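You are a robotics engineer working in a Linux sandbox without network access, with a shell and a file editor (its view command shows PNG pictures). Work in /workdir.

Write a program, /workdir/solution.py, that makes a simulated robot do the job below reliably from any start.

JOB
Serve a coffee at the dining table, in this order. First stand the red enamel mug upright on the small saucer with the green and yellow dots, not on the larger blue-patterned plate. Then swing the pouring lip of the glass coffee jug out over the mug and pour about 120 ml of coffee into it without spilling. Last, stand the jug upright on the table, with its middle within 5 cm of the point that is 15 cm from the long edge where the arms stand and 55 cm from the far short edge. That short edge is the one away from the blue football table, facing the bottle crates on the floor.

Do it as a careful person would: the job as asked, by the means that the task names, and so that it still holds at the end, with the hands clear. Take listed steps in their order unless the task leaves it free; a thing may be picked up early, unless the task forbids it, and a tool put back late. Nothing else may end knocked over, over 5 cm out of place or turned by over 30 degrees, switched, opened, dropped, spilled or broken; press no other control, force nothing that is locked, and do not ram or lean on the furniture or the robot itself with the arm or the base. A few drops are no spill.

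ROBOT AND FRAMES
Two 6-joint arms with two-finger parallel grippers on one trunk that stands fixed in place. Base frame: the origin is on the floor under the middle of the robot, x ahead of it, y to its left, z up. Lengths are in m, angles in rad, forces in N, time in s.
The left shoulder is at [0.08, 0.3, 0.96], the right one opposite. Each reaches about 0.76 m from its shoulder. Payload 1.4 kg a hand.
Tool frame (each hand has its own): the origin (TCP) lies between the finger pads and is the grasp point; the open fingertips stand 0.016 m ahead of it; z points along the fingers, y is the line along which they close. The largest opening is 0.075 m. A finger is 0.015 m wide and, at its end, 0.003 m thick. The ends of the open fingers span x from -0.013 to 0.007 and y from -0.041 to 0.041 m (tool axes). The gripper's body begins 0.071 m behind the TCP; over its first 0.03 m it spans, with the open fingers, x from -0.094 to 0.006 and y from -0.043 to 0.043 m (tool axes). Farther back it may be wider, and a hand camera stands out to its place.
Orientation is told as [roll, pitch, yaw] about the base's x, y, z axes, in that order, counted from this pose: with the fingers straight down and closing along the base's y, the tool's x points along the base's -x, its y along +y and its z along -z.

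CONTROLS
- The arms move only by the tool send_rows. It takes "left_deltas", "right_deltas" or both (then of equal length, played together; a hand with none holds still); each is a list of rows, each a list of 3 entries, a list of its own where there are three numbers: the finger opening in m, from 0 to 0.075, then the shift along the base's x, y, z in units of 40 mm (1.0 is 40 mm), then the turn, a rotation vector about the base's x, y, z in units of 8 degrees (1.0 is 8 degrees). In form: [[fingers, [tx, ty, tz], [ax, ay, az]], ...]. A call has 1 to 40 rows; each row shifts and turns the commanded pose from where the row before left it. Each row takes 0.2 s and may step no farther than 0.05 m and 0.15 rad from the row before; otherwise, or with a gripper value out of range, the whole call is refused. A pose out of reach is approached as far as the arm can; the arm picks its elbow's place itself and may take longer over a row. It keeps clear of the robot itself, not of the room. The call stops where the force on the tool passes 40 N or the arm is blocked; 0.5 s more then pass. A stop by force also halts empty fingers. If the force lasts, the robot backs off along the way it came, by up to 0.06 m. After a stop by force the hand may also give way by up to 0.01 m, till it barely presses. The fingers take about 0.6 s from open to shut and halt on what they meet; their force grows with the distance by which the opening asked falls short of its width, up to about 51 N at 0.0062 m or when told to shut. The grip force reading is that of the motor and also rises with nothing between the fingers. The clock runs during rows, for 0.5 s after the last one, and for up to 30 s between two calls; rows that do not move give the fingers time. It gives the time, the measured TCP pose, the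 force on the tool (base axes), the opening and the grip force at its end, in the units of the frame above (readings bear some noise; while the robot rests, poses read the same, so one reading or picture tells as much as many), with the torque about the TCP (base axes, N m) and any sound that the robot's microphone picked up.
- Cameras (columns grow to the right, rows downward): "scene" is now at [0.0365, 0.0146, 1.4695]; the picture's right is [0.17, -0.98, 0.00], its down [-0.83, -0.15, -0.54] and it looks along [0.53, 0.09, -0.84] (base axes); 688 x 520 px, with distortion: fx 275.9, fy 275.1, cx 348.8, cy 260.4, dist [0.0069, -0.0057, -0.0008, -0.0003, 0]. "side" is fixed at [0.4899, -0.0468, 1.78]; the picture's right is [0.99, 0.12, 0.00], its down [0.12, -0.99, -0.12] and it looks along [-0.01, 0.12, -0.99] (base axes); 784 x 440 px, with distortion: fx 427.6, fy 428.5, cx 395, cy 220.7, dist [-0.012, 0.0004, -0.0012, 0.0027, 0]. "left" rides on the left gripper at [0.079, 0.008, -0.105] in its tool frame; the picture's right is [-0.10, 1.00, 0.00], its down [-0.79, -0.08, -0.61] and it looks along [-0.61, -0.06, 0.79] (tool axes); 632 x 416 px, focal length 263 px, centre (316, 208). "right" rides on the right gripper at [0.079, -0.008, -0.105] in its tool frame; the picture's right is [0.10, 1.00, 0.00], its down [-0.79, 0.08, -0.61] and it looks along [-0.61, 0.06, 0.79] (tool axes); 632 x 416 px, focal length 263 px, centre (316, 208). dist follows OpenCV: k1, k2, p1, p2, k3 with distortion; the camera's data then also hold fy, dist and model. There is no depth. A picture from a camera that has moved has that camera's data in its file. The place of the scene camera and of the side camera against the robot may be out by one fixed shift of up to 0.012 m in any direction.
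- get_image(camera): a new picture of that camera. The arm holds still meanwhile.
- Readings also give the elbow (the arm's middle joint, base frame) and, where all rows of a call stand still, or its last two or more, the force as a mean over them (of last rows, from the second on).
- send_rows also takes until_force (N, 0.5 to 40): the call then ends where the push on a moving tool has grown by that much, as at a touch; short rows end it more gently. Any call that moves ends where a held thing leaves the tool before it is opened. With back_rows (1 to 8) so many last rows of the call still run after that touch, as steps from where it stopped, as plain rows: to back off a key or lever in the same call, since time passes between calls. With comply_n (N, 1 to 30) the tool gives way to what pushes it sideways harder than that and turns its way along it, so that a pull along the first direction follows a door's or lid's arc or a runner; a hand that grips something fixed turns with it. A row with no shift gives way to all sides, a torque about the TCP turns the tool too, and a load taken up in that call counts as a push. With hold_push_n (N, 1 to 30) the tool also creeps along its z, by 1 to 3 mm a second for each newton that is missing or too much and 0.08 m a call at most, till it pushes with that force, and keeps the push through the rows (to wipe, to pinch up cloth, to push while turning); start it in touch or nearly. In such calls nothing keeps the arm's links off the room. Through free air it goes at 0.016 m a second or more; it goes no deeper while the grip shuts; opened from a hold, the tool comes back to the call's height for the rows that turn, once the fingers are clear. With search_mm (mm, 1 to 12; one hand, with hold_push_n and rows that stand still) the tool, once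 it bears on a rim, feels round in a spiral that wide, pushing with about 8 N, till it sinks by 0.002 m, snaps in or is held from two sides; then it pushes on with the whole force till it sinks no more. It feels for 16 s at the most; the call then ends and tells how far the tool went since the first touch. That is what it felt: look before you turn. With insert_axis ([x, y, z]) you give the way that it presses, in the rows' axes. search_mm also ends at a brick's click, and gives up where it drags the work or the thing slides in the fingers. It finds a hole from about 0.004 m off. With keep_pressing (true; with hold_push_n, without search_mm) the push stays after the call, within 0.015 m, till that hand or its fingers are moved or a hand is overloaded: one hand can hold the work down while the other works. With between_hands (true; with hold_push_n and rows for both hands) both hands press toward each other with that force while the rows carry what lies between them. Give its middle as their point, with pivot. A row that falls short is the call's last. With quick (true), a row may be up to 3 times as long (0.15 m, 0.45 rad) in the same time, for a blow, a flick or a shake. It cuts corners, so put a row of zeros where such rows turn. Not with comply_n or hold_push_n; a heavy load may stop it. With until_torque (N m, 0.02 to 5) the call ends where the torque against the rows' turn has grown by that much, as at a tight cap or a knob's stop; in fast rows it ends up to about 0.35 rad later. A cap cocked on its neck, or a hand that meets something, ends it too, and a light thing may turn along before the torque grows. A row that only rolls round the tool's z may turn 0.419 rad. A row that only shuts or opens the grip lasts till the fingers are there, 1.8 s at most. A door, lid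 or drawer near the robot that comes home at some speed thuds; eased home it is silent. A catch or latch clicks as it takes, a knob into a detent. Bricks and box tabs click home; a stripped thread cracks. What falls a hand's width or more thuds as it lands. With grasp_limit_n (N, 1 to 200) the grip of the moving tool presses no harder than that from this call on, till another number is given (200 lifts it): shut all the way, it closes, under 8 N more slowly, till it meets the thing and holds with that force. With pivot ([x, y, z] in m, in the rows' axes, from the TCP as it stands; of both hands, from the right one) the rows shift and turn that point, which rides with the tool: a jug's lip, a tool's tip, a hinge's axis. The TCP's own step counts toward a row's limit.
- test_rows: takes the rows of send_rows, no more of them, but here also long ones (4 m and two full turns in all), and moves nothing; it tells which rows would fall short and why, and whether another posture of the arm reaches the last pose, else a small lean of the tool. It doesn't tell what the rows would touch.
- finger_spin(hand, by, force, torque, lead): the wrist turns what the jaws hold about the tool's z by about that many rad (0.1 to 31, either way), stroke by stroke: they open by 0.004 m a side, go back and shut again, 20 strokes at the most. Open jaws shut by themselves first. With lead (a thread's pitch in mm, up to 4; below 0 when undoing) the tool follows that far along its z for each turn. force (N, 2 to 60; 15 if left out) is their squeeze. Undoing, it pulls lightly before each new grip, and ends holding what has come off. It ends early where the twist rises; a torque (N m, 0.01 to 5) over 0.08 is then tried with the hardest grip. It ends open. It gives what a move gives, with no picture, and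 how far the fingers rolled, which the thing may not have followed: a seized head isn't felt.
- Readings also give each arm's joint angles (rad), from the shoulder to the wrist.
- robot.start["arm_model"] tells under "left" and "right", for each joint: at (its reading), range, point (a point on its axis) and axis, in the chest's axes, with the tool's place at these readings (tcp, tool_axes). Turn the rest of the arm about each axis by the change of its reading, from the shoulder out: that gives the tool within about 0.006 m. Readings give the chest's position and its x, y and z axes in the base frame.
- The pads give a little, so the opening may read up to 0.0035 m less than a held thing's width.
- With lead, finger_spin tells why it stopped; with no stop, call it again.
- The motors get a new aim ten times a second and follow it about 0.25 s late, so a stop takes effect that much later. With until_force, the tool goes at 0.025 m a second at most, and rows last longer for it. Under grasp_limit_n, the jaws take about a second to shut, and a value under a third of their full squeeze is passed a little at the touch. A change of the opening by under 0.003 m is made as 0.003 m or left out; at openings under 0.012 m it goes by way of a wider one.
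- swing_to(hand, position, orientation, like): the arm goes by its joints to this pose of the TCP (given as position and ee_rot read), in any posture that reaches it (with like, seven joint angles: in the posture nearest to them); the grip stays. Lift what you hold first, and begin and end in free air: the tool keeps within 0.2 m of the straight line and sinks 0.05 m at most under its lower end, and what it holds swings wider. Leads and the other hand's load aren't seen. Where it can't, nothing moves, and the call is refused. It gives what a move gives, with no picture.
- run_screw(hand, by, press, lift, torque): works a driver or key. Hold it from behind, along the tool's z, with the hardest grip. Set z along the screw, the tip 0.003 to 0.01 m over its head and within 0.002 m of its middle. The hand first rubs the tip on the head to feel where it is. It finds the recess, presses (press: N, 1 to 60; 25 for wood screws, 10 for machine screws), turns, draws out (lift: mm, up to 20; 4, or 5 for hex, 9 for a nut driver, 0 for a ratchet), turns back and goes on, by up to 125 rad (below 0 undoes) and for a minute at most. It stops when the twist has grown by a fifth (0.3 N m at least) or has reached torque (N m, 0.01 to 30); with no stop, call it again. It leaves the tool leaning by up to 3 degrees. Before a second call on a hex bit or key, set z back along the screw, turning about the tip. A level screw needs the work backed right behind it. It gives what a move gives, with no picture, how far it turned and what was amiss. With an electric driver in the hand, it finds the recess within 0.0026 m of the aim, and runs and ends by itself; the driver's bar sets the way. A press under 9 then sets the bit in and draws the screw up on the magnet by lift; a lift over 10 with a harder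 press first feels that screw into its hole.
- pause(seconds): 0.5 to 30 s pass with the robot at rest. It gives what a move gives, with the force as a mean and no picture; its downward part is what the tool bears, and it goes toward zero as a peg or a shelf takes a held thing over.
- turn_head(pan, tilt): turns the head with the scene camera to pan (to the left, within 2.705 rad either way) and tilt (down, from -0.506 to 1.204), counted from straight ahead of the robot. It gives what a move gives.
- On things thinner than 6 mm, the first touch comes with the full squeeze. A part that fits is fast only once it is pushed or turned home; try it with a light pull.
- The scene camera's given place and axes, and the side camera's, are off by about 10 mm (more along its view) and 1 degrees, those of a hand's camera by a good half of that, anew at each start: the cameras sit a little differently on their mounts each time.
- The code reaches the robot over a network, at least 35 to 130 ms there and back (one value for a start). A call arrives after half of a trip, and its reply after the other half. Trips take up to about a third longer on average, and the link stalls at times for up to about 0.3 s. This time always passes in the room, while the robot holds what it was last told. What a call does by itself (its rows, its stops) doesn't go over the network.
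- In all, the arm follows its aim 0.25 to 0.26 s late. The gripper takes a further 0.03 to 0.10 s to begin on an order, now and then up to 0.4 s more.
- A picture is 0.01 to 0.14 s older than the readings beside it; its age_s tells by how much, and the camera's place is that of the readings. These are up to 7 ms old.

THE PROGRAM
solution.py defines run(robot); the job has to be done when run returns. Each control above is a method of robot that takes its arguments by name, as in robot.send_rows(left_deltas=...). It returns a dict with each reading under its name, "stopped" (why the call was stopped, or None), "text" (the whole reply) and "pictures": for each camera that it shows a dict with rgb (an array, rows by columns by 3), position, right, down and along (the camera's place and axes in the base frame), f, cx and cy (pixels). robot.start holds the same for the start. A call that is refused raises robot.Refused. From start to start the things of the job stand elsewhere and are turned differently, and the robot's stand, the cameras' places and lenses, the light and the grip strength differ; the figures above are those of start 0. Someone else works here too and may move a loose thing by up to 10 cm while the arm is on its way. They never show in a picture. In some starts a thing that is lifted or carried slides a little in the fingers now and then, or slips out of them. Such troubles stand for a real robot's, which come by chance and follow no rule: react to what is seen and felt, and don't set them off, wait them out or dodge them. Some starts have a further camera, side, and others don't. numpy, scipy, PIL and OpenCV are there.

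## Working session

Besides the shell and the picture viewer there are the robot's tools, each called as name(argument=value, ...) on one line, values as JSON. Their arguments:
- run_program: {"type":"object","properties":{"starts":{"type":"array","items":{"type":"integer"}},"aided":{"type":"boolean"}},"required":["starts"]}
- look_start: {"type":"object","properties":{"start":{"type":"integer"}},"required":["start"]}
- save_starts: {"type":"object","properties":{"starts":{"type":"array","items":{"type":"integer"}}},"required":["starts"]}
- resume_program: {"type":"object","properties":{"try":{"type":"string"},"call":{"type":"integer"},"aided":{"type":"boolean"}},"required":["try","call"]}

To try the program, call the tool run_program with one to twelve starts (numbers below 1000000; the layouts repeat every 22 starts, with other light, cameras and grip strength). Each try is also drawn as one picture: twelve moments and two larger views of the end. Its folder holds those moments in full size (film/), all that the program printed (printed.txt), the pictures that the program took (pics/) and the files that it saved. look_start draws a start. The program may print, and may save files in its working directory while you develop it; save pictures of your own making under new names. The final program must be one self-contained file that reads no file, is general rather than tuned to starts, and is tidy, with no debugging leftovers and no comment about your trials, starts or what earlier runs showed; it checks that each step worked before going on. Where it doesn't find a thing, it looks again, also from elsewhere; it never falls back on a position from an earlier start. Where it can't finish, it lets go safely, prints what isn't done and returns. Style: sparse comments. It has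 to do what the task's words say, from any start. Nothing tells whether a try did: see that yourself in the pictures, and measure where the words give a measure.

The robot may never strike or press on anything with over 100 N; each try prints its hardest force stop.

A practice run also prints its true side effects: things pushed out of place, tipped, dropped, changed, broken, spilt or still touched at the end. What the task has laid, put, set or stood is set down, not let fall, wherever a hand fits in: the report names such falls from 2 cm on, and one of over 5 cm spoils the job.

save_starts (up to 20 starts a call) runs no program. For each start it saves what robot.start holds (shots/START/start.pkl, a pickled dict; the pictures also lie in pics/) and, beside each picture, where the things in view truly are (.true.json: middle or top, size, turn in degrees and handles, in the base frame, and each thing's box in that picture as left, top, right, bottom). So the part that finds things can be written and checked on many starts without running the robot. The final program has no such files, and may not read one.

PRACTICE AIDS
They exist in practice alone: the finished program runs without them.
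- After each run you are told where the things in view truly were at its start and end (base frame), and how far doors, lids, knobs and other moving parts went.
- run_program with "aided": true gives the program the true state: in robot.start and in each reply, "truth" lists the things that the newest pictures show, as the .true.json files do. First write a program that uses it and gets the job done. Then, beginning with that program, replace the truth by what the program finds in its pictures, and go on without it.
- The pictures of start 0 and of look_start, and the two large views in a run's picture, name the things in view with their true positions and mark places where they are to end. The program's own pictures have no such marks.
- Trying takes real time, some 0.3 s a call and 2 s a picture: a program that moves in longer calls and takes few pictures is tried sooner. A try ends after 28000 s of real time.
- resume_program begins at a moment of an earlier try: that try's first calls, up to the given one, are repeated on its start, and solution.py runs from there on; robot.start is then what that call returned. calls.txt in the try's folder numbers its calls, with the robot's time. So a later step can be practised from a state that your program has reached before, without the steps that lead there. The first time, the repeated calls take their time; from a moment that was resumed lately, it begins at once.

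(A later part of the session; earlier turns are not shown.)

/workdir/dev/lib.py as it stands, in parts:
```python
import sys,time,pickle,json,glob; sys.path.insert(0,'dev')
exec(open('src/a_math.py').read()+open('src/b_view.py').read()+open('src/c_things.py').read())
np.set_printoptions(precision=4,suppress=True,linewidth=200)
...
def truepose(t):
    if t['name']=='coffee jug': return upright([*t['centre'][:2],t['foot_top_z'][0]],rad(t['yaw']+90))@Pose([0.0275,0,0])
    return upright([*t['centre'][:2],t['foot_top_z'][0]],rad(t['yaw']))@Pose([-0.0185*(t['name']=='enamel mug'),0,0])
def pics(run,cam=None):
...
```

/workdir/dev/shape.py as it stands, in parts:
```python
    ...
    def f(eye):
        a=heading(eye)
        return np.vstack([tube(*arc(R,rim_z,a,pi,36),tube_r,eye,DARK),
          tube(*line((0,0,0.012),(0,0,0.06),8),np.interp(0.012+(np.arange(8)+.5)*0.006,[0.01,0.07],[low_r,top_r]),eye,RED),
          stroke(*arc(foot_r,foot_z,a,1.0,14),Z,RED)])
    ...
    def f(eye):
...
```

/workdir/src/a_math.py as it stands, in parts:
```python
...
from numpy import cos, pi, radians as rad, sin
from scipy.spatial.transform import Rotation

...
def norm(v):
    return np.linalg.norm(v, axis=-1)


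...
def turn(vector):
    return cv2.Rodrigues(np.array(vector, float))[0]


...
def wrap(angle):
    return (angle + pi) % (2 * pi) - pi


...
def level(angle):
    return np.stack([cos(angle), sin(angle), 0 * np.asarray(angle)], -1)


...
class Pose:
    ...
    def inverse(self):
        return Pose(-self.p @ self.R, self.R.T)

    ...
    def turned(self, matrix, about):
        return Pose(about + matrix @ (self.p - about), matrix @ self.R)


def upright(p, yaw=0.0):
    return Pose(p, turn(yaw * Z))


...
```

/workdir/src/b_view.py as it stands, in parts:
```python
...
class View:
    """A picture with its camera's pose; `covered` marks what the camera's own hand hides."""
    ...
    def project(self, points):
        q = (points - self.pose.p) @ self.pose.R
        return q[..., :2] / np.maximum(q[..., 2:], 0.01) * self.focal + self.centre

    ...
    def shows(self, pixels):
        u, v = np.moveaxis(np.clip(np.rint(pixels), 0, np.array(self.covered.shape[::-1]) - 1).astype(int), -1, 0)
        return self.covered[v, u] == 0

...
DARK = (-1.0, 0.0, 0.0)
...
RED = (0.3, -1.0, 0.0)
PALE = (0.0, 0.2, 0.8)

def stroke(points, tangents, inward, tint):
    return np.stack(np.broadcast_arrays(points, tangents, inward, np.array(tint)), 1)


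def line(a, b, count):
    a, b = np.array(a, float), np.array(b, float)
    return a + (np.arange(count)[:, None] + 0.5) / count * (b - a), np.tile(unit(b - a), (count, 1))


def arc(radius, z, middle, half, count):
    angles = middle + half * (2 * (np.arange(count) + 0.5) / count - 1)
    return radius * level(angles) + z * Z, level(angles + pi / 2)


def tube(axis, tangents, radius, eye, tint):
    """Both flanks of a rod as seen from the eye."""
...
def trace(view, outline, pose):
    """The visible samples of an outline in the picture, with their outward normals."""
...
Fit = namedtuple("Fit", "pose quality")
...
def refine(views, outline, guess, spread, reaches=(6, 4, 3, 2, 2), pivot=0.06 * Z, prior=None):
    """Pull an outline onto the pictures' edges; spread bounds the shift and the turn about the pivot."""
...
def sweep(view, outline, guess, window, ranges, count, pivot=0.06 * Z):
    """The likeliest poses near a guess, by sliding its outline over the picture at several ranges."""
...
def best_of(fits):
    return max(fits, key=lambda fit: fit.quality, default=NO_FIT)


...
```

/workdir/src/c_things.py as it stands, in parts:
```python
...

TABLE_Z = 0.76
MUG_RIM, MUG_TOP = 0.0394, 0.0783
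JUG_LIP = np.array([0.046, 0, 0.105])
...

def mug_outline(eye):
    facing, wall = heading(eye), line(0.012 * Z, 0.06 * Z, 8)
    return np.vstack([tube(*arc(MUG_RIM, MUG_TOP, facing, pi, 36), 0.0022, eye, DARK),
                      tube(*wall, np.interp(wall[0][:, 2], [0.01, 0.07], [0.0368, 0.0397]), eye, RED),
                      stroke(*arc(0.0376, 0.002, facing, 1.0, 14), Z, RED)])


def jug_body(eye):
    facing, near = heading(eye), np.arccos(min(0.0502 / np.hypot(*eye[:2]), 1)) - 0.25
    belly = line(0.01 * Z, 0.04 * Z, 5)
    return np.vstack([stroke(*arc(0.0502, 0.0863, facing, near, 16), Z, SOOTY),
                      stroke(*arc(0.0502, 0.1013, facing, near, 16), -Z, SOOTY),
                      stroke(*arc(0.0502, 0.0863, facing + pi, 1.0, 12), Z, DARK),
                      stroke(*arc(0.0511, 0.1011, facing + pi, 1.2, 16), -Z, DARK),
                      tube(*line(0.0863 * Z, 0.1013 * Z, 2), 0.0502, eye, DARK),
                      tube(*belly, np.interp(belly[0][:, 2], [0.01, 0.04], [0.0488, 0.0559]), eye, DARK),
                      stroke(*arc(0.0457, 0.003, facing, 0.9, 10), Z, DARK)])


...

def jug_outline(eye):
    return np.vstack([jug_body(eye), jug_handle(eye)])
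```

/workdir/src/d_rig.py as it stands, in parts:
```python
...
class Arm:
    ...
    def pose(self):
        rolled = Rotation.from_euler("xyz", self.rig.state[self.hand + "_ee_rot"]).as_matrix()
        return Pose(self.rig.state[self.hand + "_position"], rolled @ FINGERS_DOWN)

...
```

View /workdir/v/a.png

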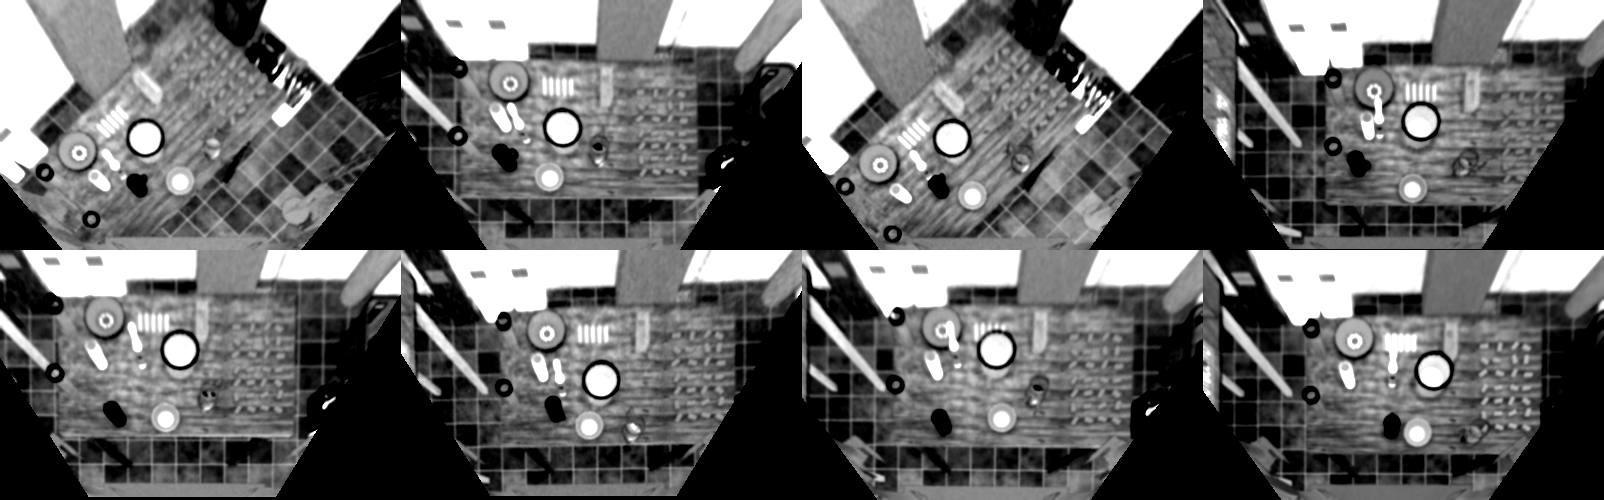

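```bash
cd /workdir; python3 - <<'E'
s=open('src/c_things.py').read()
s=s[:s.index('def jug_outline')]
s=s.replace("def mug_outline(eye)","def mug_body(eye)")
s=s.replace("def jug_body(eye):",'''def mug_handle(eye):
    corners = [(0.048, 0, 0.0615), (0.069, 0, 0.058), (0.072, 0, 0.036), (0.05, 0, 0.022)]
    return np.vstack([tube(*line(a, b, 4), 0.004, eye, RED) for a, b in zip(corners, corners[1:])])


def saucer_body(eye):
    return np.vstack([stroke(*arc(0.078, 0.0225, 0, pi, 48), -level(np.linspace(-pi, pi, 48)), COOL),
                      tube(*arc(0.0475, 0.009, 0, pi, 12), 0.001, eye, DARK)])


def jug_body(eye):''')
s+='''def ring(radius, z, count=8):
    return arc(radius, z, 0, pi, count)[0]


def soft(value, low, high):
    return np.clip((value - low) / (high - low), 0, 1)


# Likenesses take the logarithms of red, green and blue, less those of the table's wood.
def like_wood(r, g, b):
    return soft(abs(g - 0.55 * r - 0.45 * b), 0.06, 0.015) * soft(abs(r - b), 0.7, 0.4) * soft(r, -0.9, -0.5)


def like_enamel(r, g, b):
    return soft(r - 1.5 * g + 0.5 * b, 0.2, 0.45)


def like_china(r, g, b):
    return soft(b - r, 0.2, 0.4) * soft(b, 0.3, 0.55)


def like_dots(r, g, b):
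    return soft(g - 0.45 * r - 0.55 * b, 0.02, 0.1) * soft(g, -0.2, 0.1)


def like_coffee(r, g, b):
    return soft(r, -0.3, -0.8) * soft(r - g, 0.15, 0.0)


class Thing:
    """What a thing looks like, how it is held by its rim, and where it was last seen."""

    def __init__(self, name, body, handle, probes, balls, rim=None, weight=0.0):
        self.name, self.body, self.handle, self.probes = name, body, handle, probes
        self.balls, self.rim, self.weight = np.array(balls), rim, weight
        self.pose = None

    def outline(self, eye):
        return np.vstack([self.body(eye), self.handle(eye)]) if self.handle else self.body(eye)


def the_things():
    mug = Thing("mug", mug_body, mug_handle,
                [(like_enamel, np.vstack([ring(0.028, 0.012), ring(0.028, 0.04), ring(0.025, 0.07)]), 1.0),
                 (like_enamel, ring(0.085, 0.04, 12), -1.0)],
                [[0, 0, 0.045, 0.055], [0.055, 0, 0.042, 0.028]], (0.038, 0.064), 1.8)
    saucer = Thing("saucer", saucer_body, None,
                   [(like_china, ring(0.062, 0.016, 16), 0.6), (like_china, ring(0.095, 0.02, 16), -0.8),
                    (like_dots, np.vstack([ring(0.012, 0.008, 6), ring(0.024, 0.008), ring(0.037, 0.008, 11)]), 0.6)],
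                   [[*p, 0.025] for p in ring(0.06, 0.005)])
    jug = Thing("jug", jug_body, jug_handle,
                [(like_coffee, np.vstack([ring(0.04, 0.012), ring(0.03, 0.03), ring(0.05, 0.094, 12)]), 1.0),
                 (like_coffee, ring(0.1, 0.05, 12), -1.0)],
                [[0, 0, 0.052, 0.07], [-0.085, 0, 0.085, 0.028], [-0.1, 0, 0.045, 0.02]], (0.048, 0.088), 8.2)
    return mug, saucer, jug


def top_grid(pitch):
    x, y = (np.arange(pitch - half, half, pitch) for half in TABLE_HALF)
    return np.stack(np.broadcast_arrays(x[:, None], y, 0.0), -1).reshape(-1, 3)


def tones(view, table):
    logs, spots = np.log(view.rgb + 8), view.project(table(top_grid(0.03)))
    if view.shows(spots).sum() < 10:
        return np.zeros((3,) + logs.shape[:2], np.float32)
    return np.moveaxis(logs - np.median(view.colours(spots[view.shows(spots)], logs), 0), -1, 0)


def probe(view, image, points):
    pixels = view.project(points)
    return view.colours(pixels, image) * view.shows(pixels)


def find_table(view, guess):
    """The table top as the wood-coloured rectangle. The camera's pose is levelled by it."""
    corners = TABLE_HALF * np.array([[-1, -1], [1, -1], [1, 1], [-1, 1], [-1, -1]])
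    sides = [line([*a, 0], [*b, 0], int(25 * norm(b - a))) for a, b in zip(corners, corners[1:])]
    edge, inward = np.vstack([s[0] for s in sides]), np.cross(Z, np.vstack([s[1] for s in sides]))
    edge[inward[:, 0] > 0.5] -= TABLE_BOARD * Z
    wood = cv2.GaussianBlur(like_wood(*tones(view, guess)), (0, 0), 1.0)

    def merit(poses, widths):
        strips = edge + np.multiply.outer([widths, -np.array(widths)], inward)
        pixels = view.project(np.array([pose(strips) for pose in poses]))
        inner, outer = np.moveaxis(view.colours(pixels, wood) * view.shows(pixels).all(1, keepdims=True), 1, 0)
        return (inner - outer).mean((1, 2))

    rough = [upright([x, y, TABLE_Z], yaw) for yaw in rad(np.arange(-60, 61, 5))
             for x in np.arange(0.6, 1.1, 0.04) for y in np.arange(-0.6, 0.61, 0.04)]
    start = rough[merit(rough, [0.05]).argmax()]
    wood = cv2.GaussianBlur(like_wood(*tones(view, start)), (0, 0), 1.0)

    def placed(v):
        table = upright(start.p + [v[0], v[1], 0], start.yaw + v[2])
        return table, (table + v[3] * Z).turned(turn([v[4], v[5], 0]), view.pose.p)

    v, spread = np.zeros(6), np.array([1, 1, 1, 0.012, 0.015, 0.015])
    for widths in ([0.015, 0.03, 0.05], [0.006, 0.014, 0.024]):
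        v = minimize(lambda v: 0.003 * ((v / spread) ** 2).sum() - merit([placed(v)[1]], widths)[0], v,
                     method="Nelder-Mead", options={"initial_simplex": v + 0.02 * np.eye(7, 6), "xatol": 5e-4}).x
    table, seen = placed(v)
    view.pose = table @ seen.inverse @ view.pose
    return Fit(table, merit([table], widths)[0])


def candidates(view, table, thing, count=3):
    """The places on the table whose colours are most like the thing's."""
    places, colours = table(top_grid(0.01)), tones(view, table)
    score = sum(weight * probe(view, like(*colours), places[:, None] + points).mean(1)
                for like, points, weight in thing.probes)
    found = []
    while len(found) < count and score.max() > 0.3:
        best = places[score.argmax()]
        found.append(Fit(Pose(best), score.max()))
        score[norm(places - best) < 0.06] = 0
    return found


def contrast(view, outline, pose):
    seen = trace(view, outline, pose)
    if not len(seen.points):
        return 0.0
    inner, outer = (view.colours(seen.pixels + s * seen.normals) for s in (-1.5, 1.5))
    return np.clip(((inner - outer) * seen.tints).sum(1) / (outer.mean(1) + 25), -0.3, 0.3).sum()


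def with_handle(view, thing, pose):
    """The pose turned about its own axis to where the handle shows best."""
    if not thing.handle:
        return pose
    turns = [pose @ upright(0 * Z, yaw) for yaw in rad(np.arange(0, 360, 3))]
    return max(turns, key=lambda turned: contrast(view, thing.handle, turned))
'''
s=s.replace("TABLE_Z = 0.76\n","TABLE_Z, TABLE_BOARD = 0.76, 0.03\nTABLE_HALF = np.array([0.42, 0.72])\n")
open('src/c_things.py','w').write(s)
s=open('src/b_view.py').read(); s=s.replace("PALE = (0.0, 0.2, 0.8)","COOL = (-0.6, 0.2, 0.7)"); open('src/b_view.py','w').write(s)
s=open('src/a_math.py').read(); s=s.replace("from scipy.spatial","from scipy.optimize import minimize\nfrom scipy.spatial"); open('src/a_math.py','w').write(s)
E
cat > dev/t_scene.py <<'E'
exec(open('dev/lib.py').read())
for r in sorted(glob.glob('runs/006_*'))+['runs/005_start0']:
    P=pics(r); T=P[-1][3]; t=T['dining table']; TT=upright(t['top'],rad(t['yaw']))
    for c,p,st,_ in P[:int(sys.argv[1])]:
        v=View(p); t0=time.time(); f=find_table(v,upright([0.85,-0.1,TABLE_Z])); dt=time.time()-t0; out=''
        for th,n in zip(the_things(),('enamel mug','painted saucer','coffee jug')):
            C=candidates(v,f.pose,th); tr=truepose(T[n])
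            if not C: out+=' | none'; continue
            g=refine([v],th.body,C[0].pose,[.01,.01,.002,.01,.01,.01],reaches=(3,2,2)); h=with_handle(v,th,g.pose)
            e=1000*(f.pose.inverse(g.pose.p)-TT.inverse(tr.p))[:2]
            out+=' | %s q%.2f rel%4.0f%4.0f abs%3.0f'%('/'.join('%.2f'%c.quality for c in C[:2]).ljust(9),g.quality,*e,1000*norm((g.pose.p-tr.p)[:2]))+(' y%4.0f'%np.degrees(wrap(h.yaw-tr.yaw)) if th.handle else '')
        print(r[14:].rjust(2),'%.1fs q%.2f yaw%5.1f'%(dt,f.quality,np.degrees(f.pose.yaw)-t['yaw']),out)
E
python3 dev/t_scene.py 1
```

```text
10 0.5s q0.44 yaw -0.8  | 1.00/0.54 q0.71 rel  -1  -4 abs 11 y  -1 | 0.81/0.63 q0.37 rel  -3  -4 abs 13 | 0.68/0.35 q0.75 rel  -2  -8 abs 11 y   1
11 0.4s q0.39 yaw -0.4  | 1.00/0.50 q0.75 rel  -9 -21 abs  9 y   0 | 0.93/0.61 q0.65 rel  -9 -18 abs  5 | 0.63/0.57 q0.08 rel  -3 663 abs677 y  19
13 0.4s q0.42 yaw  1.0  | 1.00/0.56 q0.71 rel   2  19 abs 13 y  -1 | 0.99/0.62 q0.50 rel   1  18 abs 11 | 0.72/0.33 q0.78 rel  -1  15 abs 15 y  -0
17 0.3s q0.41 yaw  1.2  | 1.00/0.50 q0.73 rel  -3   3 abs 12 y  -3 | 1.03/0.63 q0.72 rel  -2   9 abs 19 | 0.67/0.35 q0.16 rel  12  20 abs 40 y  -7
19 0.3s q0.33 yaw  0.3  | 1.00/0.48 q0.76 rel   1-121 abs 10 y   1 | 1.06/0.63 q0.54 rel  -2-118 abs 12 | 0.61/0.43 q0.83 rel  -4-119 abs 12 y  -0
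 2 0.4s q0.49 yaw -0.6  | 1.00/0.51 q0.70 rel  -0   3 abs  5 y   3 | 0.99/0.62 q0.49 rel   2   1 abs  3 | 0.61/0.39 q0.83 rel  -1   3 abs  1 y  -1
20 0.3s q0.39 yaw -0.5  | 1.00/0.49 q0.24 rel  20-174 abs 48 y 157 | 0.97/0.67 q0.53 rel  -3-173 abs 25 | 0.62/0.49 q0.17 rel  -5-198 abs 43 y 178
 3 0.3s q0.43 yaw -0.6  | 1.00/0.51 q0.74 rel   1  -2 abs 10 y   1 | 1.03/0.62 q0.56 rel   1  -6 abs  7 | 0.72/0.39 q0.74 rel  -2  -5 abs  9 y  -2
 4 0.4s q0.51 yaw -0.2  | 0.96/0.50 q0.75 rel   3  -8 abs 26 y  -1 | 0.96/0.63 q0.38 rel   5  -6 abs 29 | 0.72/0.41 q0.78 rel  -1 -12 abs 21 y   1
 5 0.3s q0.38 yaw  0.3  | 1.00/0.41 q0.70 rel   2  -8 abs  6 y   1 | 0.86/0.63 q0.56 rel   1  -6 abs  8 | 0.67/0.38 q0.79 rel   1  -7 abs  8 y  -1
 6 0.3s q0.53 yaw -0.2  | 1.00/0.51 q0.70 rel   2   1 abs  7 y   2 | 0.87/0.61 q0.38 rel   1   2 abs  6 | 0.67/0.36 q0.77 rel  -1  -3 abs  1 y   1
 9 0.3s q0.38 yaw  0.7  | 1.00/0.42 q0.68 rel  -2  19 abs 23 y   0 | 0.94/0.63 q0.67 rel  -9  22 abs 18 | 0.69/0.44 q0.23 rel  -7   5 abs 27 y  11
 0 0.4s q0.41 yaw  0.6  | 1.00/0.41 q0.67 rel   1   7 abs 15 y  -0 | 0.97/0.61 q0.56 rel   0   9 abs 14 | 0.67/0.62 q0.08 rel -76 784 abs764 y 110
```

```bash
cd /workdir; cat > /tmp/t.py <<'E'
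exec(open('dev/lib.py').read())
ims=[]
for r in ('006_start19','006_start20','006_start11'):
    P=pics(f'runs/{r}','scene'); v=View(P[0][1]); t=P[-1][3]['dining table']; T=upright(t['top'],rad(t['yaw'])); c=tones(v,T)
    a=like_wood(*c); b=np.stack([like_china(*c),like_coffee(*c),like_enamel(*c)],-1)
    ims.append(np.vstack([np.repeat(a[90:450,:,None],3,2),b[90:450]]))
cv2.imwrite('v/a.png',cv2.resize((np.hstack(ims)*255).astype('u1'),None,fx=.8,fy=.8,interpolation=cv2.INTER_AREA))
E
python3 /tmp/t.py
```

```text
(no output)
```

View /workdir/v/a.png

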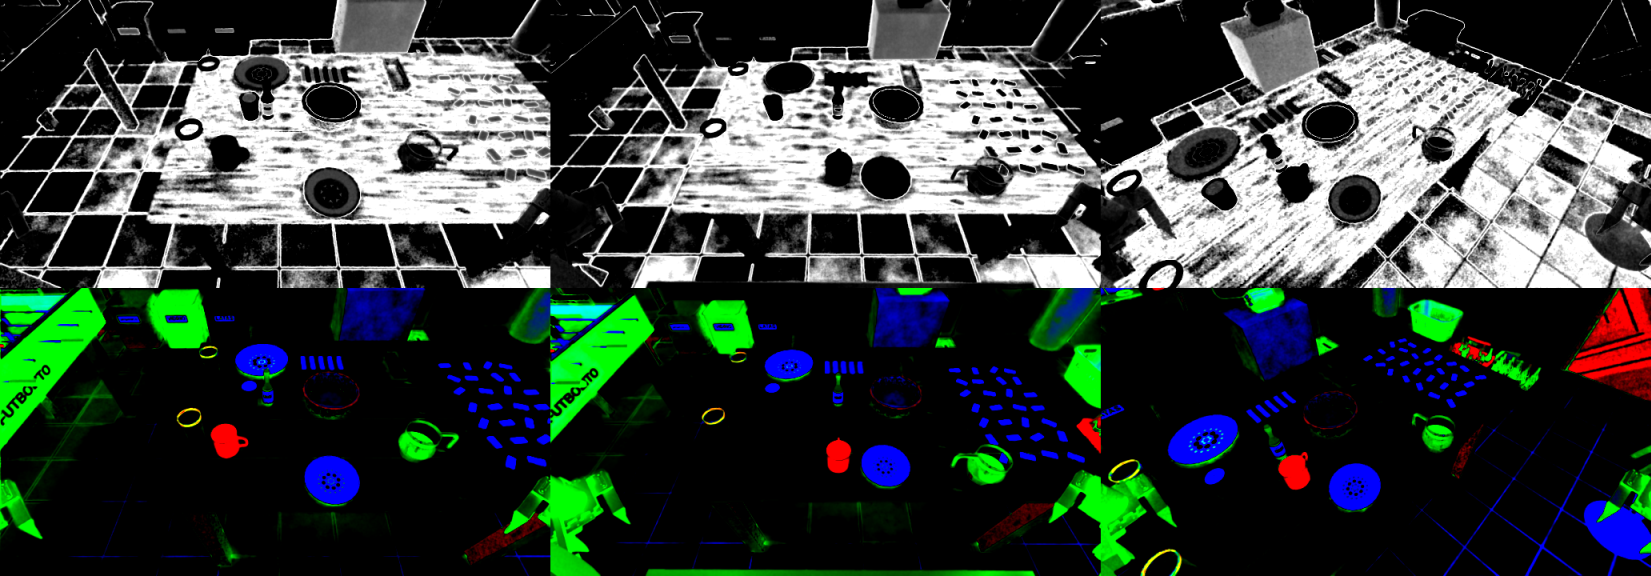

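```bash
cd /workdir; python3 - <<'E'
s=open('src/c_things.py').read()
a=s.index('def find_table'); b=s.index('def candidates')
s=s[:a]+'''def step_strength(inner, outer):
    """How plainly wood gives way to something else, at each of several distances from an edge."""
    return soft(norm(inner - outer)[..., :], 0.2, 1.2).min(0)


def find_table(view, guess):
    """The table top as a rectangle of colour steps along the planks. It levels the camera's pose."""
    r, g, b = tones(view, guess)
    wood = cv2.blur(like_wood(r, g, b), (5, 5))
    colour = cv2.medianBlur(np.dstack([(g - 0.55 * r - 0.45 * b) / 0.05, g / 0.2, (r - b) / 0.25]), 3)
    cells = np.stack(np.broadcast_arrays(*np.ogrid[-0.7:0.7:0.005, -1.3:1.3:0.005], 0.0), -1)

    middle = Pose([0.8, 0, TABLE_Z])(cells[70:210, 160:360])
    slope = np.gradient(view.colours(view.project(middle), g))
    doubled = (slope[0] + 1j * slope[1]) ** 2 * cv2.erode(probe(view, wood, middle), np.ones((3, 3)))
    frame = upright([0.85, 0, TABLE_Z], np.angle((doubled / (abs(doubled) + 0.001)).sum()) / 2)

    pixels = view.project(frame(cells))
    flat, woody, shown = view.colours(pixels, colour), view.colours(pixels, wood), view.shows(pixels)
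    score, half = 0, np.rint(TABLE_HALF / 0.005).astype(int)
    for axis, sign in ((0, -1), (0, 1), (1, -1), (1, 1)):
        inner, outer = (np.array([np.roll(flat, s * sign * k, axis) for k in (1, 2, 4)]) for s in (1, -1))
        edge = step_strength(inner, outer) * np.roll(woody, 4 * sign, axis) * np.roll(shown, -4 * sign, axis)
        length, play = np.ones((2, 2), int)
        length[axis], play[1 - axis] = 2 * half[1 - axis], 7
        side = cv2.blur(cv2.dilate(edge, np.ones(play[::-1])), tuple(map(int, length)), borderType=cv2.BORDER_CONSTANT)
        score = score + np.roll(side, -sign * half[axis], axis)
    inside = (abs(cells[..., :2]) < [0.28, 0.58]).all(-1)
    start = frame @ Pose(cells[inside][score[inside].argmax()])

    corners = TABLE_HALF * np.array([[-1, -1], [1, -1], [1, 1], [-1, 1], [-1, -1]])
    sides = [line([*a, 0], [*b, 0], 60) for a, b in zip(corners, corners[1:])]
    edge, inward = np.vstack([s[0] for s in sides]), np.cross(Z, np.vstack([s[1] for s in sides]))

    def merit(pose, widths):
        pixels = view.project(pose(edge + np.multiply.outer([widths, -widths], inward)))
        seen = view.shows(pixels).all((0, 1)) * view.colours(pixels[0], wood)[-1]
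        return (step_strength(*view.colours(pixels, colour)) * seen).mean()

    def placed(v):
        table = upright(start.p + [v[0], v[1], 0], start.yaw + v[2])
        return table, (table + v[3] * Z).turned(turn([v[4], v[5], 0]), view.pose.p)

    v, spread = np.zeros(6), np.array([1, 1, 0.03, 0.012, 0.015, 0.015])
    for widths in np.array([[0.02, 0.025, 0.035], [0.01, 0.015, 0.025], [0.004, 0.01, 0.018]]):
        v = minimize(lambda v: 0.003 * ((v / spread) ** 2).sum() - merit(placed(v)[1], widths), v, method="Nelder-Mead",
                     options={"initial_simplex": v + widths[1] * np.eye(7, 6), "xatol": 5e-4}).x
    table, seen = placed(v)
    view.pose = table @ seen.inverse @ view.pose
    return Fit(table, merit(table, widths))


'''+s[b:]
s=s.replace("norm(inner - outer)[..., :]","norm(inner - outer)").replace("TABLE_Z, TABLE_BOARD = 0.76, 0.03","TABLE_Z = 0.76")
s+='''

def fit_near(view, outline, guess, window, spread):
    starts = [guess] + sweep(view, outline, guess, window, np.arange(-2, 3) * window / 4000, 4)
    return best_of([refine([view], outline, start, spread) for start in starts])
'''
open('src/c_things.py','w').write(s)
s=open('dev/t_scene.py').read()
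s=s.replace("g=refine([v],th.body,C[0].pose,[.01,.01,.002,.01,.01,.01],reaches=(3,2,2));","g=best_of([fit_near(v,th.body,c.pose,12,[.01,.01,.002,.01,.01,.01]) for c in C if c.quality>.7*C[0].quality]);")
open('dev/t_scene.py','w').write(s)
E
python3 dev/t_scene.py 3 | cut -c1-175
```

```text
10 0.2s q0.47 yaw -0.8  | 1.00/0.54 q0.71 rel   1  -8 abs 17 y  -1 | 0.84/0.61 q0.45 rel  -8 -12 abs 15 | 0.65/0.32 q0.75 rel  -2 -14 abs 12 y   1
10 0.2s q0.29 yaw -0.4  | 0.73/0.56 q0.35 rel -89-805 abs1200 y -22 | 0.96/0.60 q0.48 rel  -9 399 abs  8 | 0.66/0.44 q0.76 rel   0 399 abs  9 y   1
10 0.2s q0.13 yaw -5.3  | none | 0.80/0.44 q0.54 rel   8 355 abs 29 | 0.68/0.44 q0.73 rel  37 359 abs 28 y   1
11 0.2s q0.40 yaw  0.4  | 1.00/0.45 q0.76 rel   2  13 abs 16 y   0 | 0.94/0.61 q0.47 rel  -2  17 abs 14 | 0.63/0.59 q0.81 rel  -0  12 abs 19 y   1
11 0.2s q0.16 yaw  0.9  | none | 0.91/0.61 q0.60 rel   8-368 abs 11 | 0.60/0.42 q0.80 rel   8-367 abs  6 y   1
11 0.2s q0.10 yaw -0.8  | none | 0.95/0.60 q0.67 rel 291 492 abs 13 | 0.59/0.41 q0.80 rel 303 485 abs 15 y  -2
13 0.2s q0.37 yaw -0.1  | 1.00/0.36 q0.72 rel  13-132 abs  5 y  -1 | 1.00/0.63 q0.68 rel   8-133 abs  8 | 0.70/0.49 q0.80 rel  15-132 abs  4 y   0
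13 0.2s q0.25 yaw -0.9  | 0.62/0.60 q0.34 rel 135-904 abs1234 y-168 | 1.04/0.62 q0.61 rel   8 337 abs 18 | 0.73/0.54 q0.76 rel  19 335 abs 13 y   0
13 0.2s q0.21 yaw  0.4  | 1.00/0.37 q0.73 rel  17-621 abs  6 y  -1 | 1.04/0.62 q0.66 rel   9-625 abs 13 | 0.43/0.41 q0.21 rel  82 752 abs1370 y -56
17 0.2s q0.42 yaw  1.0  | 1.00/0.49 q0.72 rel  16-133 abs 11 y  -3 | 1.09/0.62 q0.75 rel  13-126 abs 15 | 0.68/0.44 q0.65 rel  13-119 abs 22 y  -1
17 0.2s q0.28 yaw  0.9  | 1.00/0.68 q0.81 rel  14 -12 abs 13 y  -3 | 1.11/0.63 q0.75 rel   9  -7 abs 10 | 0.69/0.52 q0.70 rel  17  -6 abs 21 y   2
17 0.2s q0.18 yaw -1.3  | 1.00/0.50 q0.75 rel   8  -5 abs 21 y  -0 | 1.01/0.62 q0.77 rel  11  -1 abs 25 | 0.35      q0.20 rel 802 789 abs1136 y -16
19 0.2s q0.38 yaw -0.1  | 1.00/0.48 q0.76 rel  -1   0 abs 11 y  -2 | 0.96/0.61 q0.68 rel  -4   5 abs 15 | 0.61/0.41 q0.83 rel   1   2 abs 13 y   0
19 0.2s q0.13 yaw -1.1  | 1.00/0.44 q0.81 rel  11-976 abs 10 y  -2 | 0.59/0.42 q0.17 rel 381-715 abs455 | none
19 0.2s q0.08 yaw -2.2  | 0.68/0.38 q0.76 rel  -4 224 abs 14 y  -1 | 0.61/0.59 q0.62 rel   5 224 abs 20 | none
 2 0.2s q0.46 yaw -0.9  | 1.00/0.51 q0.70 rel  -3  -0 abs 10 y   3 | 0.99/0.63 q0.56 rel  -6  -2 abs  3 | 0.62/0.47 q0.83 rel  -4  -1 abs  2 y  -1
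 2 0.2s q0.28 yaw -0.8  | 0.99/0.50 q0.83 rel  -5-190 abs 17 y   0 | 0.98/0.61 q0.53 rel  -6-188 abs 12 | 0.65/0.41 q0.83 rel  -1-189 abs 14 y  -1
 2 0.2s q0.16 yaw -2.9  | none | 0.90/0.62 q0.68 rel  -3 394 abs 12 | 0.62/0.36 q0.74 rel   5 401 abs 14 y  -1
20 0.2s q0.43 yaw -0.4  | 1.00/0.59 q0.73 rel   8 -10 abs 32 y   1 | 1.03/0.67 q0.58 rel  -2  -6 abs 22 | 0.62/0.49 q0.79 rel   0  -5 abs 20 y   1
20 0.2s q0.13 yaw -0.6  | 1.00/0.48 q0.76 rel   3-769 abs 32 y   1 | 0.60/0.57 q0.55 rel  -4-767 abs 26 | none
20 0.2s q0.10 yaw -2.7  | 1.00/0.41 q0.77 rel   4 334 abs 28 y   1 | 0.98/0.65 q0.64 rel   0 338 abs 21 | none
 3 0.2s q0.46 yaw -0.2  | 1.00/0.49 q0.73 rel   6-119 abs 13 y   1 | 1.09/0.62 q0.67 rel  -3-120 abs  6 | 0.70/0.39 q0.75 rel  -1-118 abs  8 y  -2
 3 0.2s q0.30 yaw -0.1  | 0.65/0.60 q0.35 rel-157-746 abs1170 y 141 | 1.12/0.61 q0.68 rel  -8 414 abs  6 | 0.67/0.55 q0.75 rel  -2 415 abs 11 y  -2
 3 0.2s q0.14 yaw -1.0  | none | 1.05/0.62 q0.68 rel  11 412 abs 14 | 0.69      q0.71 rel  15 415 abs 16 y  -2
 4 0.2s q0.51 yaw  0.1  | 1.00/0.47 q0.76 rel   3  -3 abs 14 y   2 | 0.96/0.63 q0.53 rel  -1  -3 abs 13 | 0.71/0.44 q0.79 rel   4  -4 abs 15 y   1
 4 0.1s q0.26 yaw -0.3  | none | 0.87/0.63 q0.56 rel  -3 -21 abs 15 | 0.65/0.35 q0.81 rel   3 -16 abs 21 y   1
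 4 0.2s q0.25 yaw -0.2  | 1.00/0.44 q0.72 rel  16  -6 abs 22 y   2 | 1.12/0.62 q0.57 rel  13  -9 abs 22 | 0.69/0.44 q0.80 rel  19  -6 abs 22 y   1
 5 0.2s q0.42 yaw  0.8  | 1.00/0.40 q0.72 rel  22   2 abs  5 y   1 | 0.91/0.62 q0.63 rel  13  -0 abs  7 | 0.71/0.37 q0.81 rel  19  -1 abs  5 y  -1
 5 0.2s q0.30 yaw  1.0  | 0.72/0.56 q0.35 rel  17-787 abs1188 y  -2 | 1.05/0.65 q0.67 rel  -9 399 abs  6 | 0.64/0.44 q0.76 rel  -1 403 abs  7 y  -1
 5 0.2s q0.11 yaw -0.8  | none | 1.05/0.61 q0.62 rel  10 487 abs 15 | 0.69      q0.79 rel  21 490 abs 16 y   2
 6 0.2s q0.46 yaw -0.1  | 1.00/0.55 q0.70 rel  18   6 abs  5 y   2 | 1.02/0.62 q0.52 rel   9   3 abs  6 | 0.65/0.43 q0.76 rel  16   0 abs  6 y   1
 6 0.2s q0.25 yaw -0.2  | 0.72/0.57 q0.79 rel  -1 343 abs  6 y-142 | 0.98/0.62 q0.55 rel  -3 344 abs  6 | 0.65/0.45 q0.78 rel   3 346 abs  4 y   1
 6 0.2s q0.11 yaw -1.4  | none | 0.91/0.57 q0.63 rel   9 455 abs 11 | 0.69/0.33 q0.79 rel  22 457 abs  7 y  -2
 9 0.2s q0.45 yaw  1.1  | 1.00/0.44 q0.73 rel  23  23 abs 24 y   0 | 0.94/0.62 q0.67 rel   8  22 abs 15 | 0.70/0.45 q0.80 rel  11  23 abs 22 y  -1
 9 0.2s q0.23 yaw  2.1  | none | 0.94/0.62 q0.70 rel  14-109 abs 34 | 0.72/0.31 q0.68 rel   7-103 abs 26 y   2
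 9 0.2s q0.28 yaw -0.1  | 1.00/0.42 q0.70 rel  23  14 abs 18 y   0 | 0.90/0.62 q0.70 rel  12  15 abs 10 | 0.68/0.43 q0.74 rel  16  20 abs 16 y  -1
 0 0.2s q0.46 yaw  0.4  | 1.00/0.39 q0.69 rel  14   3 abs 14 y   0 | 1.00/0.61 q0.62 rel   7   8 abs 11 | 0.68/0.62 q0.81 rel   9   4 abs 14 y  -1
 0 0.2s q0.31 yaw  0.2  | 0.91/0.42 q0.79 rel  13 -10 abs 11 y   0 | 0.94/0.62 q0.63 rel  10  -5 abs 11 | 0.67/0.49 q0.77 rel  15 -12 abs 11 y  -1
 0 0.2s q0.31 yaw  0.0  | 1.00/0.35 q0.69 rel  10   5 abs 21 y   0 | 1.07/0.61 q0.65 rel   4  11 abs 13 | 0.68/0.61 q0.78 rel   7   9 abs 16 y  -1
```

```bash
cd /workdir && ls . src dev && wc -l src/*.py && cat src/a_math.py
```

```text
.:
dev
kin.py
mk
pics
runs
shots
solution.py
src
start0
summ.py
v

dev:
base.py
data.py
e1.py
e10.py
e11.py
e12.py
e2.py
e3.py
e4.py
e5.py
e6.py
e7.py
e8.py
e9.py
feas.py
feas2.py
feas3.py
feas4.py
feas5.py
feas6.py
feas7.py
fing.py
kinx.py
layouts.json
lib.py
logt.py
mont.py
mounts.pkl
mounts1.txt
mounts2.pkl
pourlib.py
shape.py
spy.py
t_mount.py
t_scene.py
zoom.py

src:
a_math.py
b_view.py
c_things.py
d_rig.py
  164 src/a_math.py
  208 src/b_view.py
  207 src/c_things.py
  120 src/d_rig.py
  699 total
"""Serve a coffee: mug onto the saucer, 120 ml into the mug, jug to its place.

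The arms' readings are degrees off, so every grasp is steered by outlines of the things,
fitted in the hand cameras. The amount is read from the coffee's level in the mug.
"""
from collections import namedtuple

import cv2
import numpy as np
from numpy import cos, pi, radians as rad, sin
from scipy.optimize import minimize
from scipy.spatial.transform import Rotation

X, Y, Z = np.eye(3)
SIDE = {"left": 1, "right": -1}
OPEN = 0.075


class Trouble(Exception):
    """A step that cannot be finished."""


# ---------------------------------------------------------------- geometry

def norm(v):
    return np.linalg.norm(v, axis=-1)


def unit(v):
    return np.asarray(v, float) / np.maximum(norm(v), 1e-12)[..., None]


def turn(vector):
    return cv2.Rodrigues(np.array(vector, float))[0]


def turn_vector(matrix):
    return Rotation.from_matrix(matrix).as_rotvec()


def wrap(angle):
    return (angle + pi) % (2 * pi) - pi


def heading(v):
    return np.arctan2(v[1], v[0])


def level(angle):
    return np.stack([cos(angle), sin(angle), 0 * np.asarray(angle)], -1)


def between(a, b):
    """The shortest turn that takes direction a to direction b."""
    axis = np.cross(a, b)
    return turn(unit(axis) * np.arctan2(norm(axis), a @ b))


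class Pose:
    def __init__(self, p=(0, 0, 0), R=np.eye(3)):
        self.p, self.R = np.array(p, float), R

    def __call__(self, points):
        return np.asarray(points) @ self.R.T + self.p

    def __matmul__(self, other):
        return Pose(self(other.p), self.R @ other.R)

    def __add__(self, shift):
        return Pose(self.p + shift, self.R)

    @property
    def inverse(self):
        return Pose(-self.p @ self.R, self.R.T)

    @property
    def up(self):
        return self.R[:, 2]

    @property
    def yaw(self):
        return heading(self.R[:, 0])

    def turned(self, matrix, about):
        return Pose(about + matrix @ (self.p - about), matrix @ self.R)


def upright(p, yaw=0.0):
    return Pose(p, turn(yaw * Z))


# ---------------------------------------------------------------- the arms' reach and sag

FINGERS_DOWN = np.diag([-1.0, 1.0, -1.0])
JOINT_LOW = np.array([-2.58, -1.53, 0.04, -1.53, 0.04, -2.05])
JOINT_HIGH = np.array([3.01, 2.05, 3.05, 1.53, 3.10, 2.05])
STIFFNESS = np.array([80, 80, 80, 13, 13, 13])
SHOULDER = np.array([0.06, -0.3, 0.96])
UPPER_ARM, FOREARM, WRIST = 0.264, 0.2522, 0.074
HAND = np.array([0.044, 0, 0.1663])

Load = namedtuple("Load", "weight middle")
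NO_LOAD = Load(0.0, 0 * Z)


def pointing(yaw, dip, roll=0.0):
    """Tool axes with the fingers along a heading and dipped below the level."""
    return turn(yaw * Z) @ turn((dip - pi / 2) * Y) @ FINGERS_DOWN @ turn(roll * Z)


def bearing(hand, p):
    return heading(p - SHOULDER * [1, -SIDE[hand], 1])


def as_right(hand, pose):
    mirror = np.diag([1.0, -SIDE[hand], 1.0])
    return Pose(mirror @ pose.p, mirror @ pose.R @ mirror)


def joints_for(pose):
    """The right arm's joint angles at a tool pose, and how much farther it could stretch."""
    R, wrist = pose.R, pose(-HAND) - SHOULDER
    swing = heading(wrist)
    out, across = level(swing), level(swing + pi / 2)
    pitch = np.arctan2(R[:, 2] @ out, R[2, 2]) % (2 * pi)
    bend = -np.arcsin(np.clip(R[:, 2] @ across, -1, 1))
    hinge = cos(pitch) * out - sin(pitch) * Z
    roll = np.arctan2(-R[:, 1] @ hinge, R[:, 0] @ hinge)
    r, h = wrist @ out - 0.02 - WRIST * sin(pitch), wrist[2] - WRIST * cos(pitch)
    span = np.hypot(r, h)
    elbow = np.arccos(np.clip((span ** 2 - UPPER_ARM ** 2 - FOREARM ** 2) / (2 * UPPER_ARM * FOREARM), -1, 1))
    lift = np.arctan2(r, h) - np.arctan2(FOREARM * sin(elbow), UPPER_ARM + FOREARM * cos(elbow))
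    angles = np.array([swing, lift, elbow + 0.24, pitch - lift - elbow - 0.24, bend + pi / 2, roll])
    return angles, UPPER_ARM + FOREARM - span


def chain(q):
    """The right arm's tool pose at these angles, with a point and the axis of each joint."""
    out, across = level(q[0]), level(q[0] + pi / 2)
    points = [SHOULDER, SHOULDER + 0.02 * out]
    for length, pitch in zip((UPPER_ARM, FOREARM, WRIST), np.cumsum(q[1:4]) - [0, 0.24, 0]):
        points.append(points[-1] + length * (sin(pitch) * out + cos(pitch) * Z))
    wrist = turn(q[0] * Z) @ turn(q[1:4].sum() * Y)
    R = wrist @ turn((q[4] - pi / 2) * X) @ turn(q[5] * Z)
    axes = [Z, across, across, across, wrist[:, 0], R[:, 2]]
    return Pose(points[-1] + R @ HAND, R), np.array(points + points[-1:]), np.array(axes)


def braced(hand, pose, load):
    """The pose to command so that the soft joints come to rest at `pose` under a load."""
    if not load.weight:
        return pose
    q = joints_for(as_right(hand, pose))[0]
    tool, points, axes = chain(q)
    middle = tool(load.middle * [1, -SIDE[hand], 1])
    sag = load.weight * np.cross(axes, middle - points)[:, 2] / STIFFNESS
    return as_right(hand, chain(q + sag)[0] @ tool.inverse) @ pose


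def slack(hand, pose):
    """How far the arm stays from its joint limits and its full stretch; below 0 is out of reach."""
    q, spare = joints_for(as_right(hand, pose))
    return min((q - JOINT_LOW).min(), (JOINT_HIGH - q).min(), 10 * spare)
```

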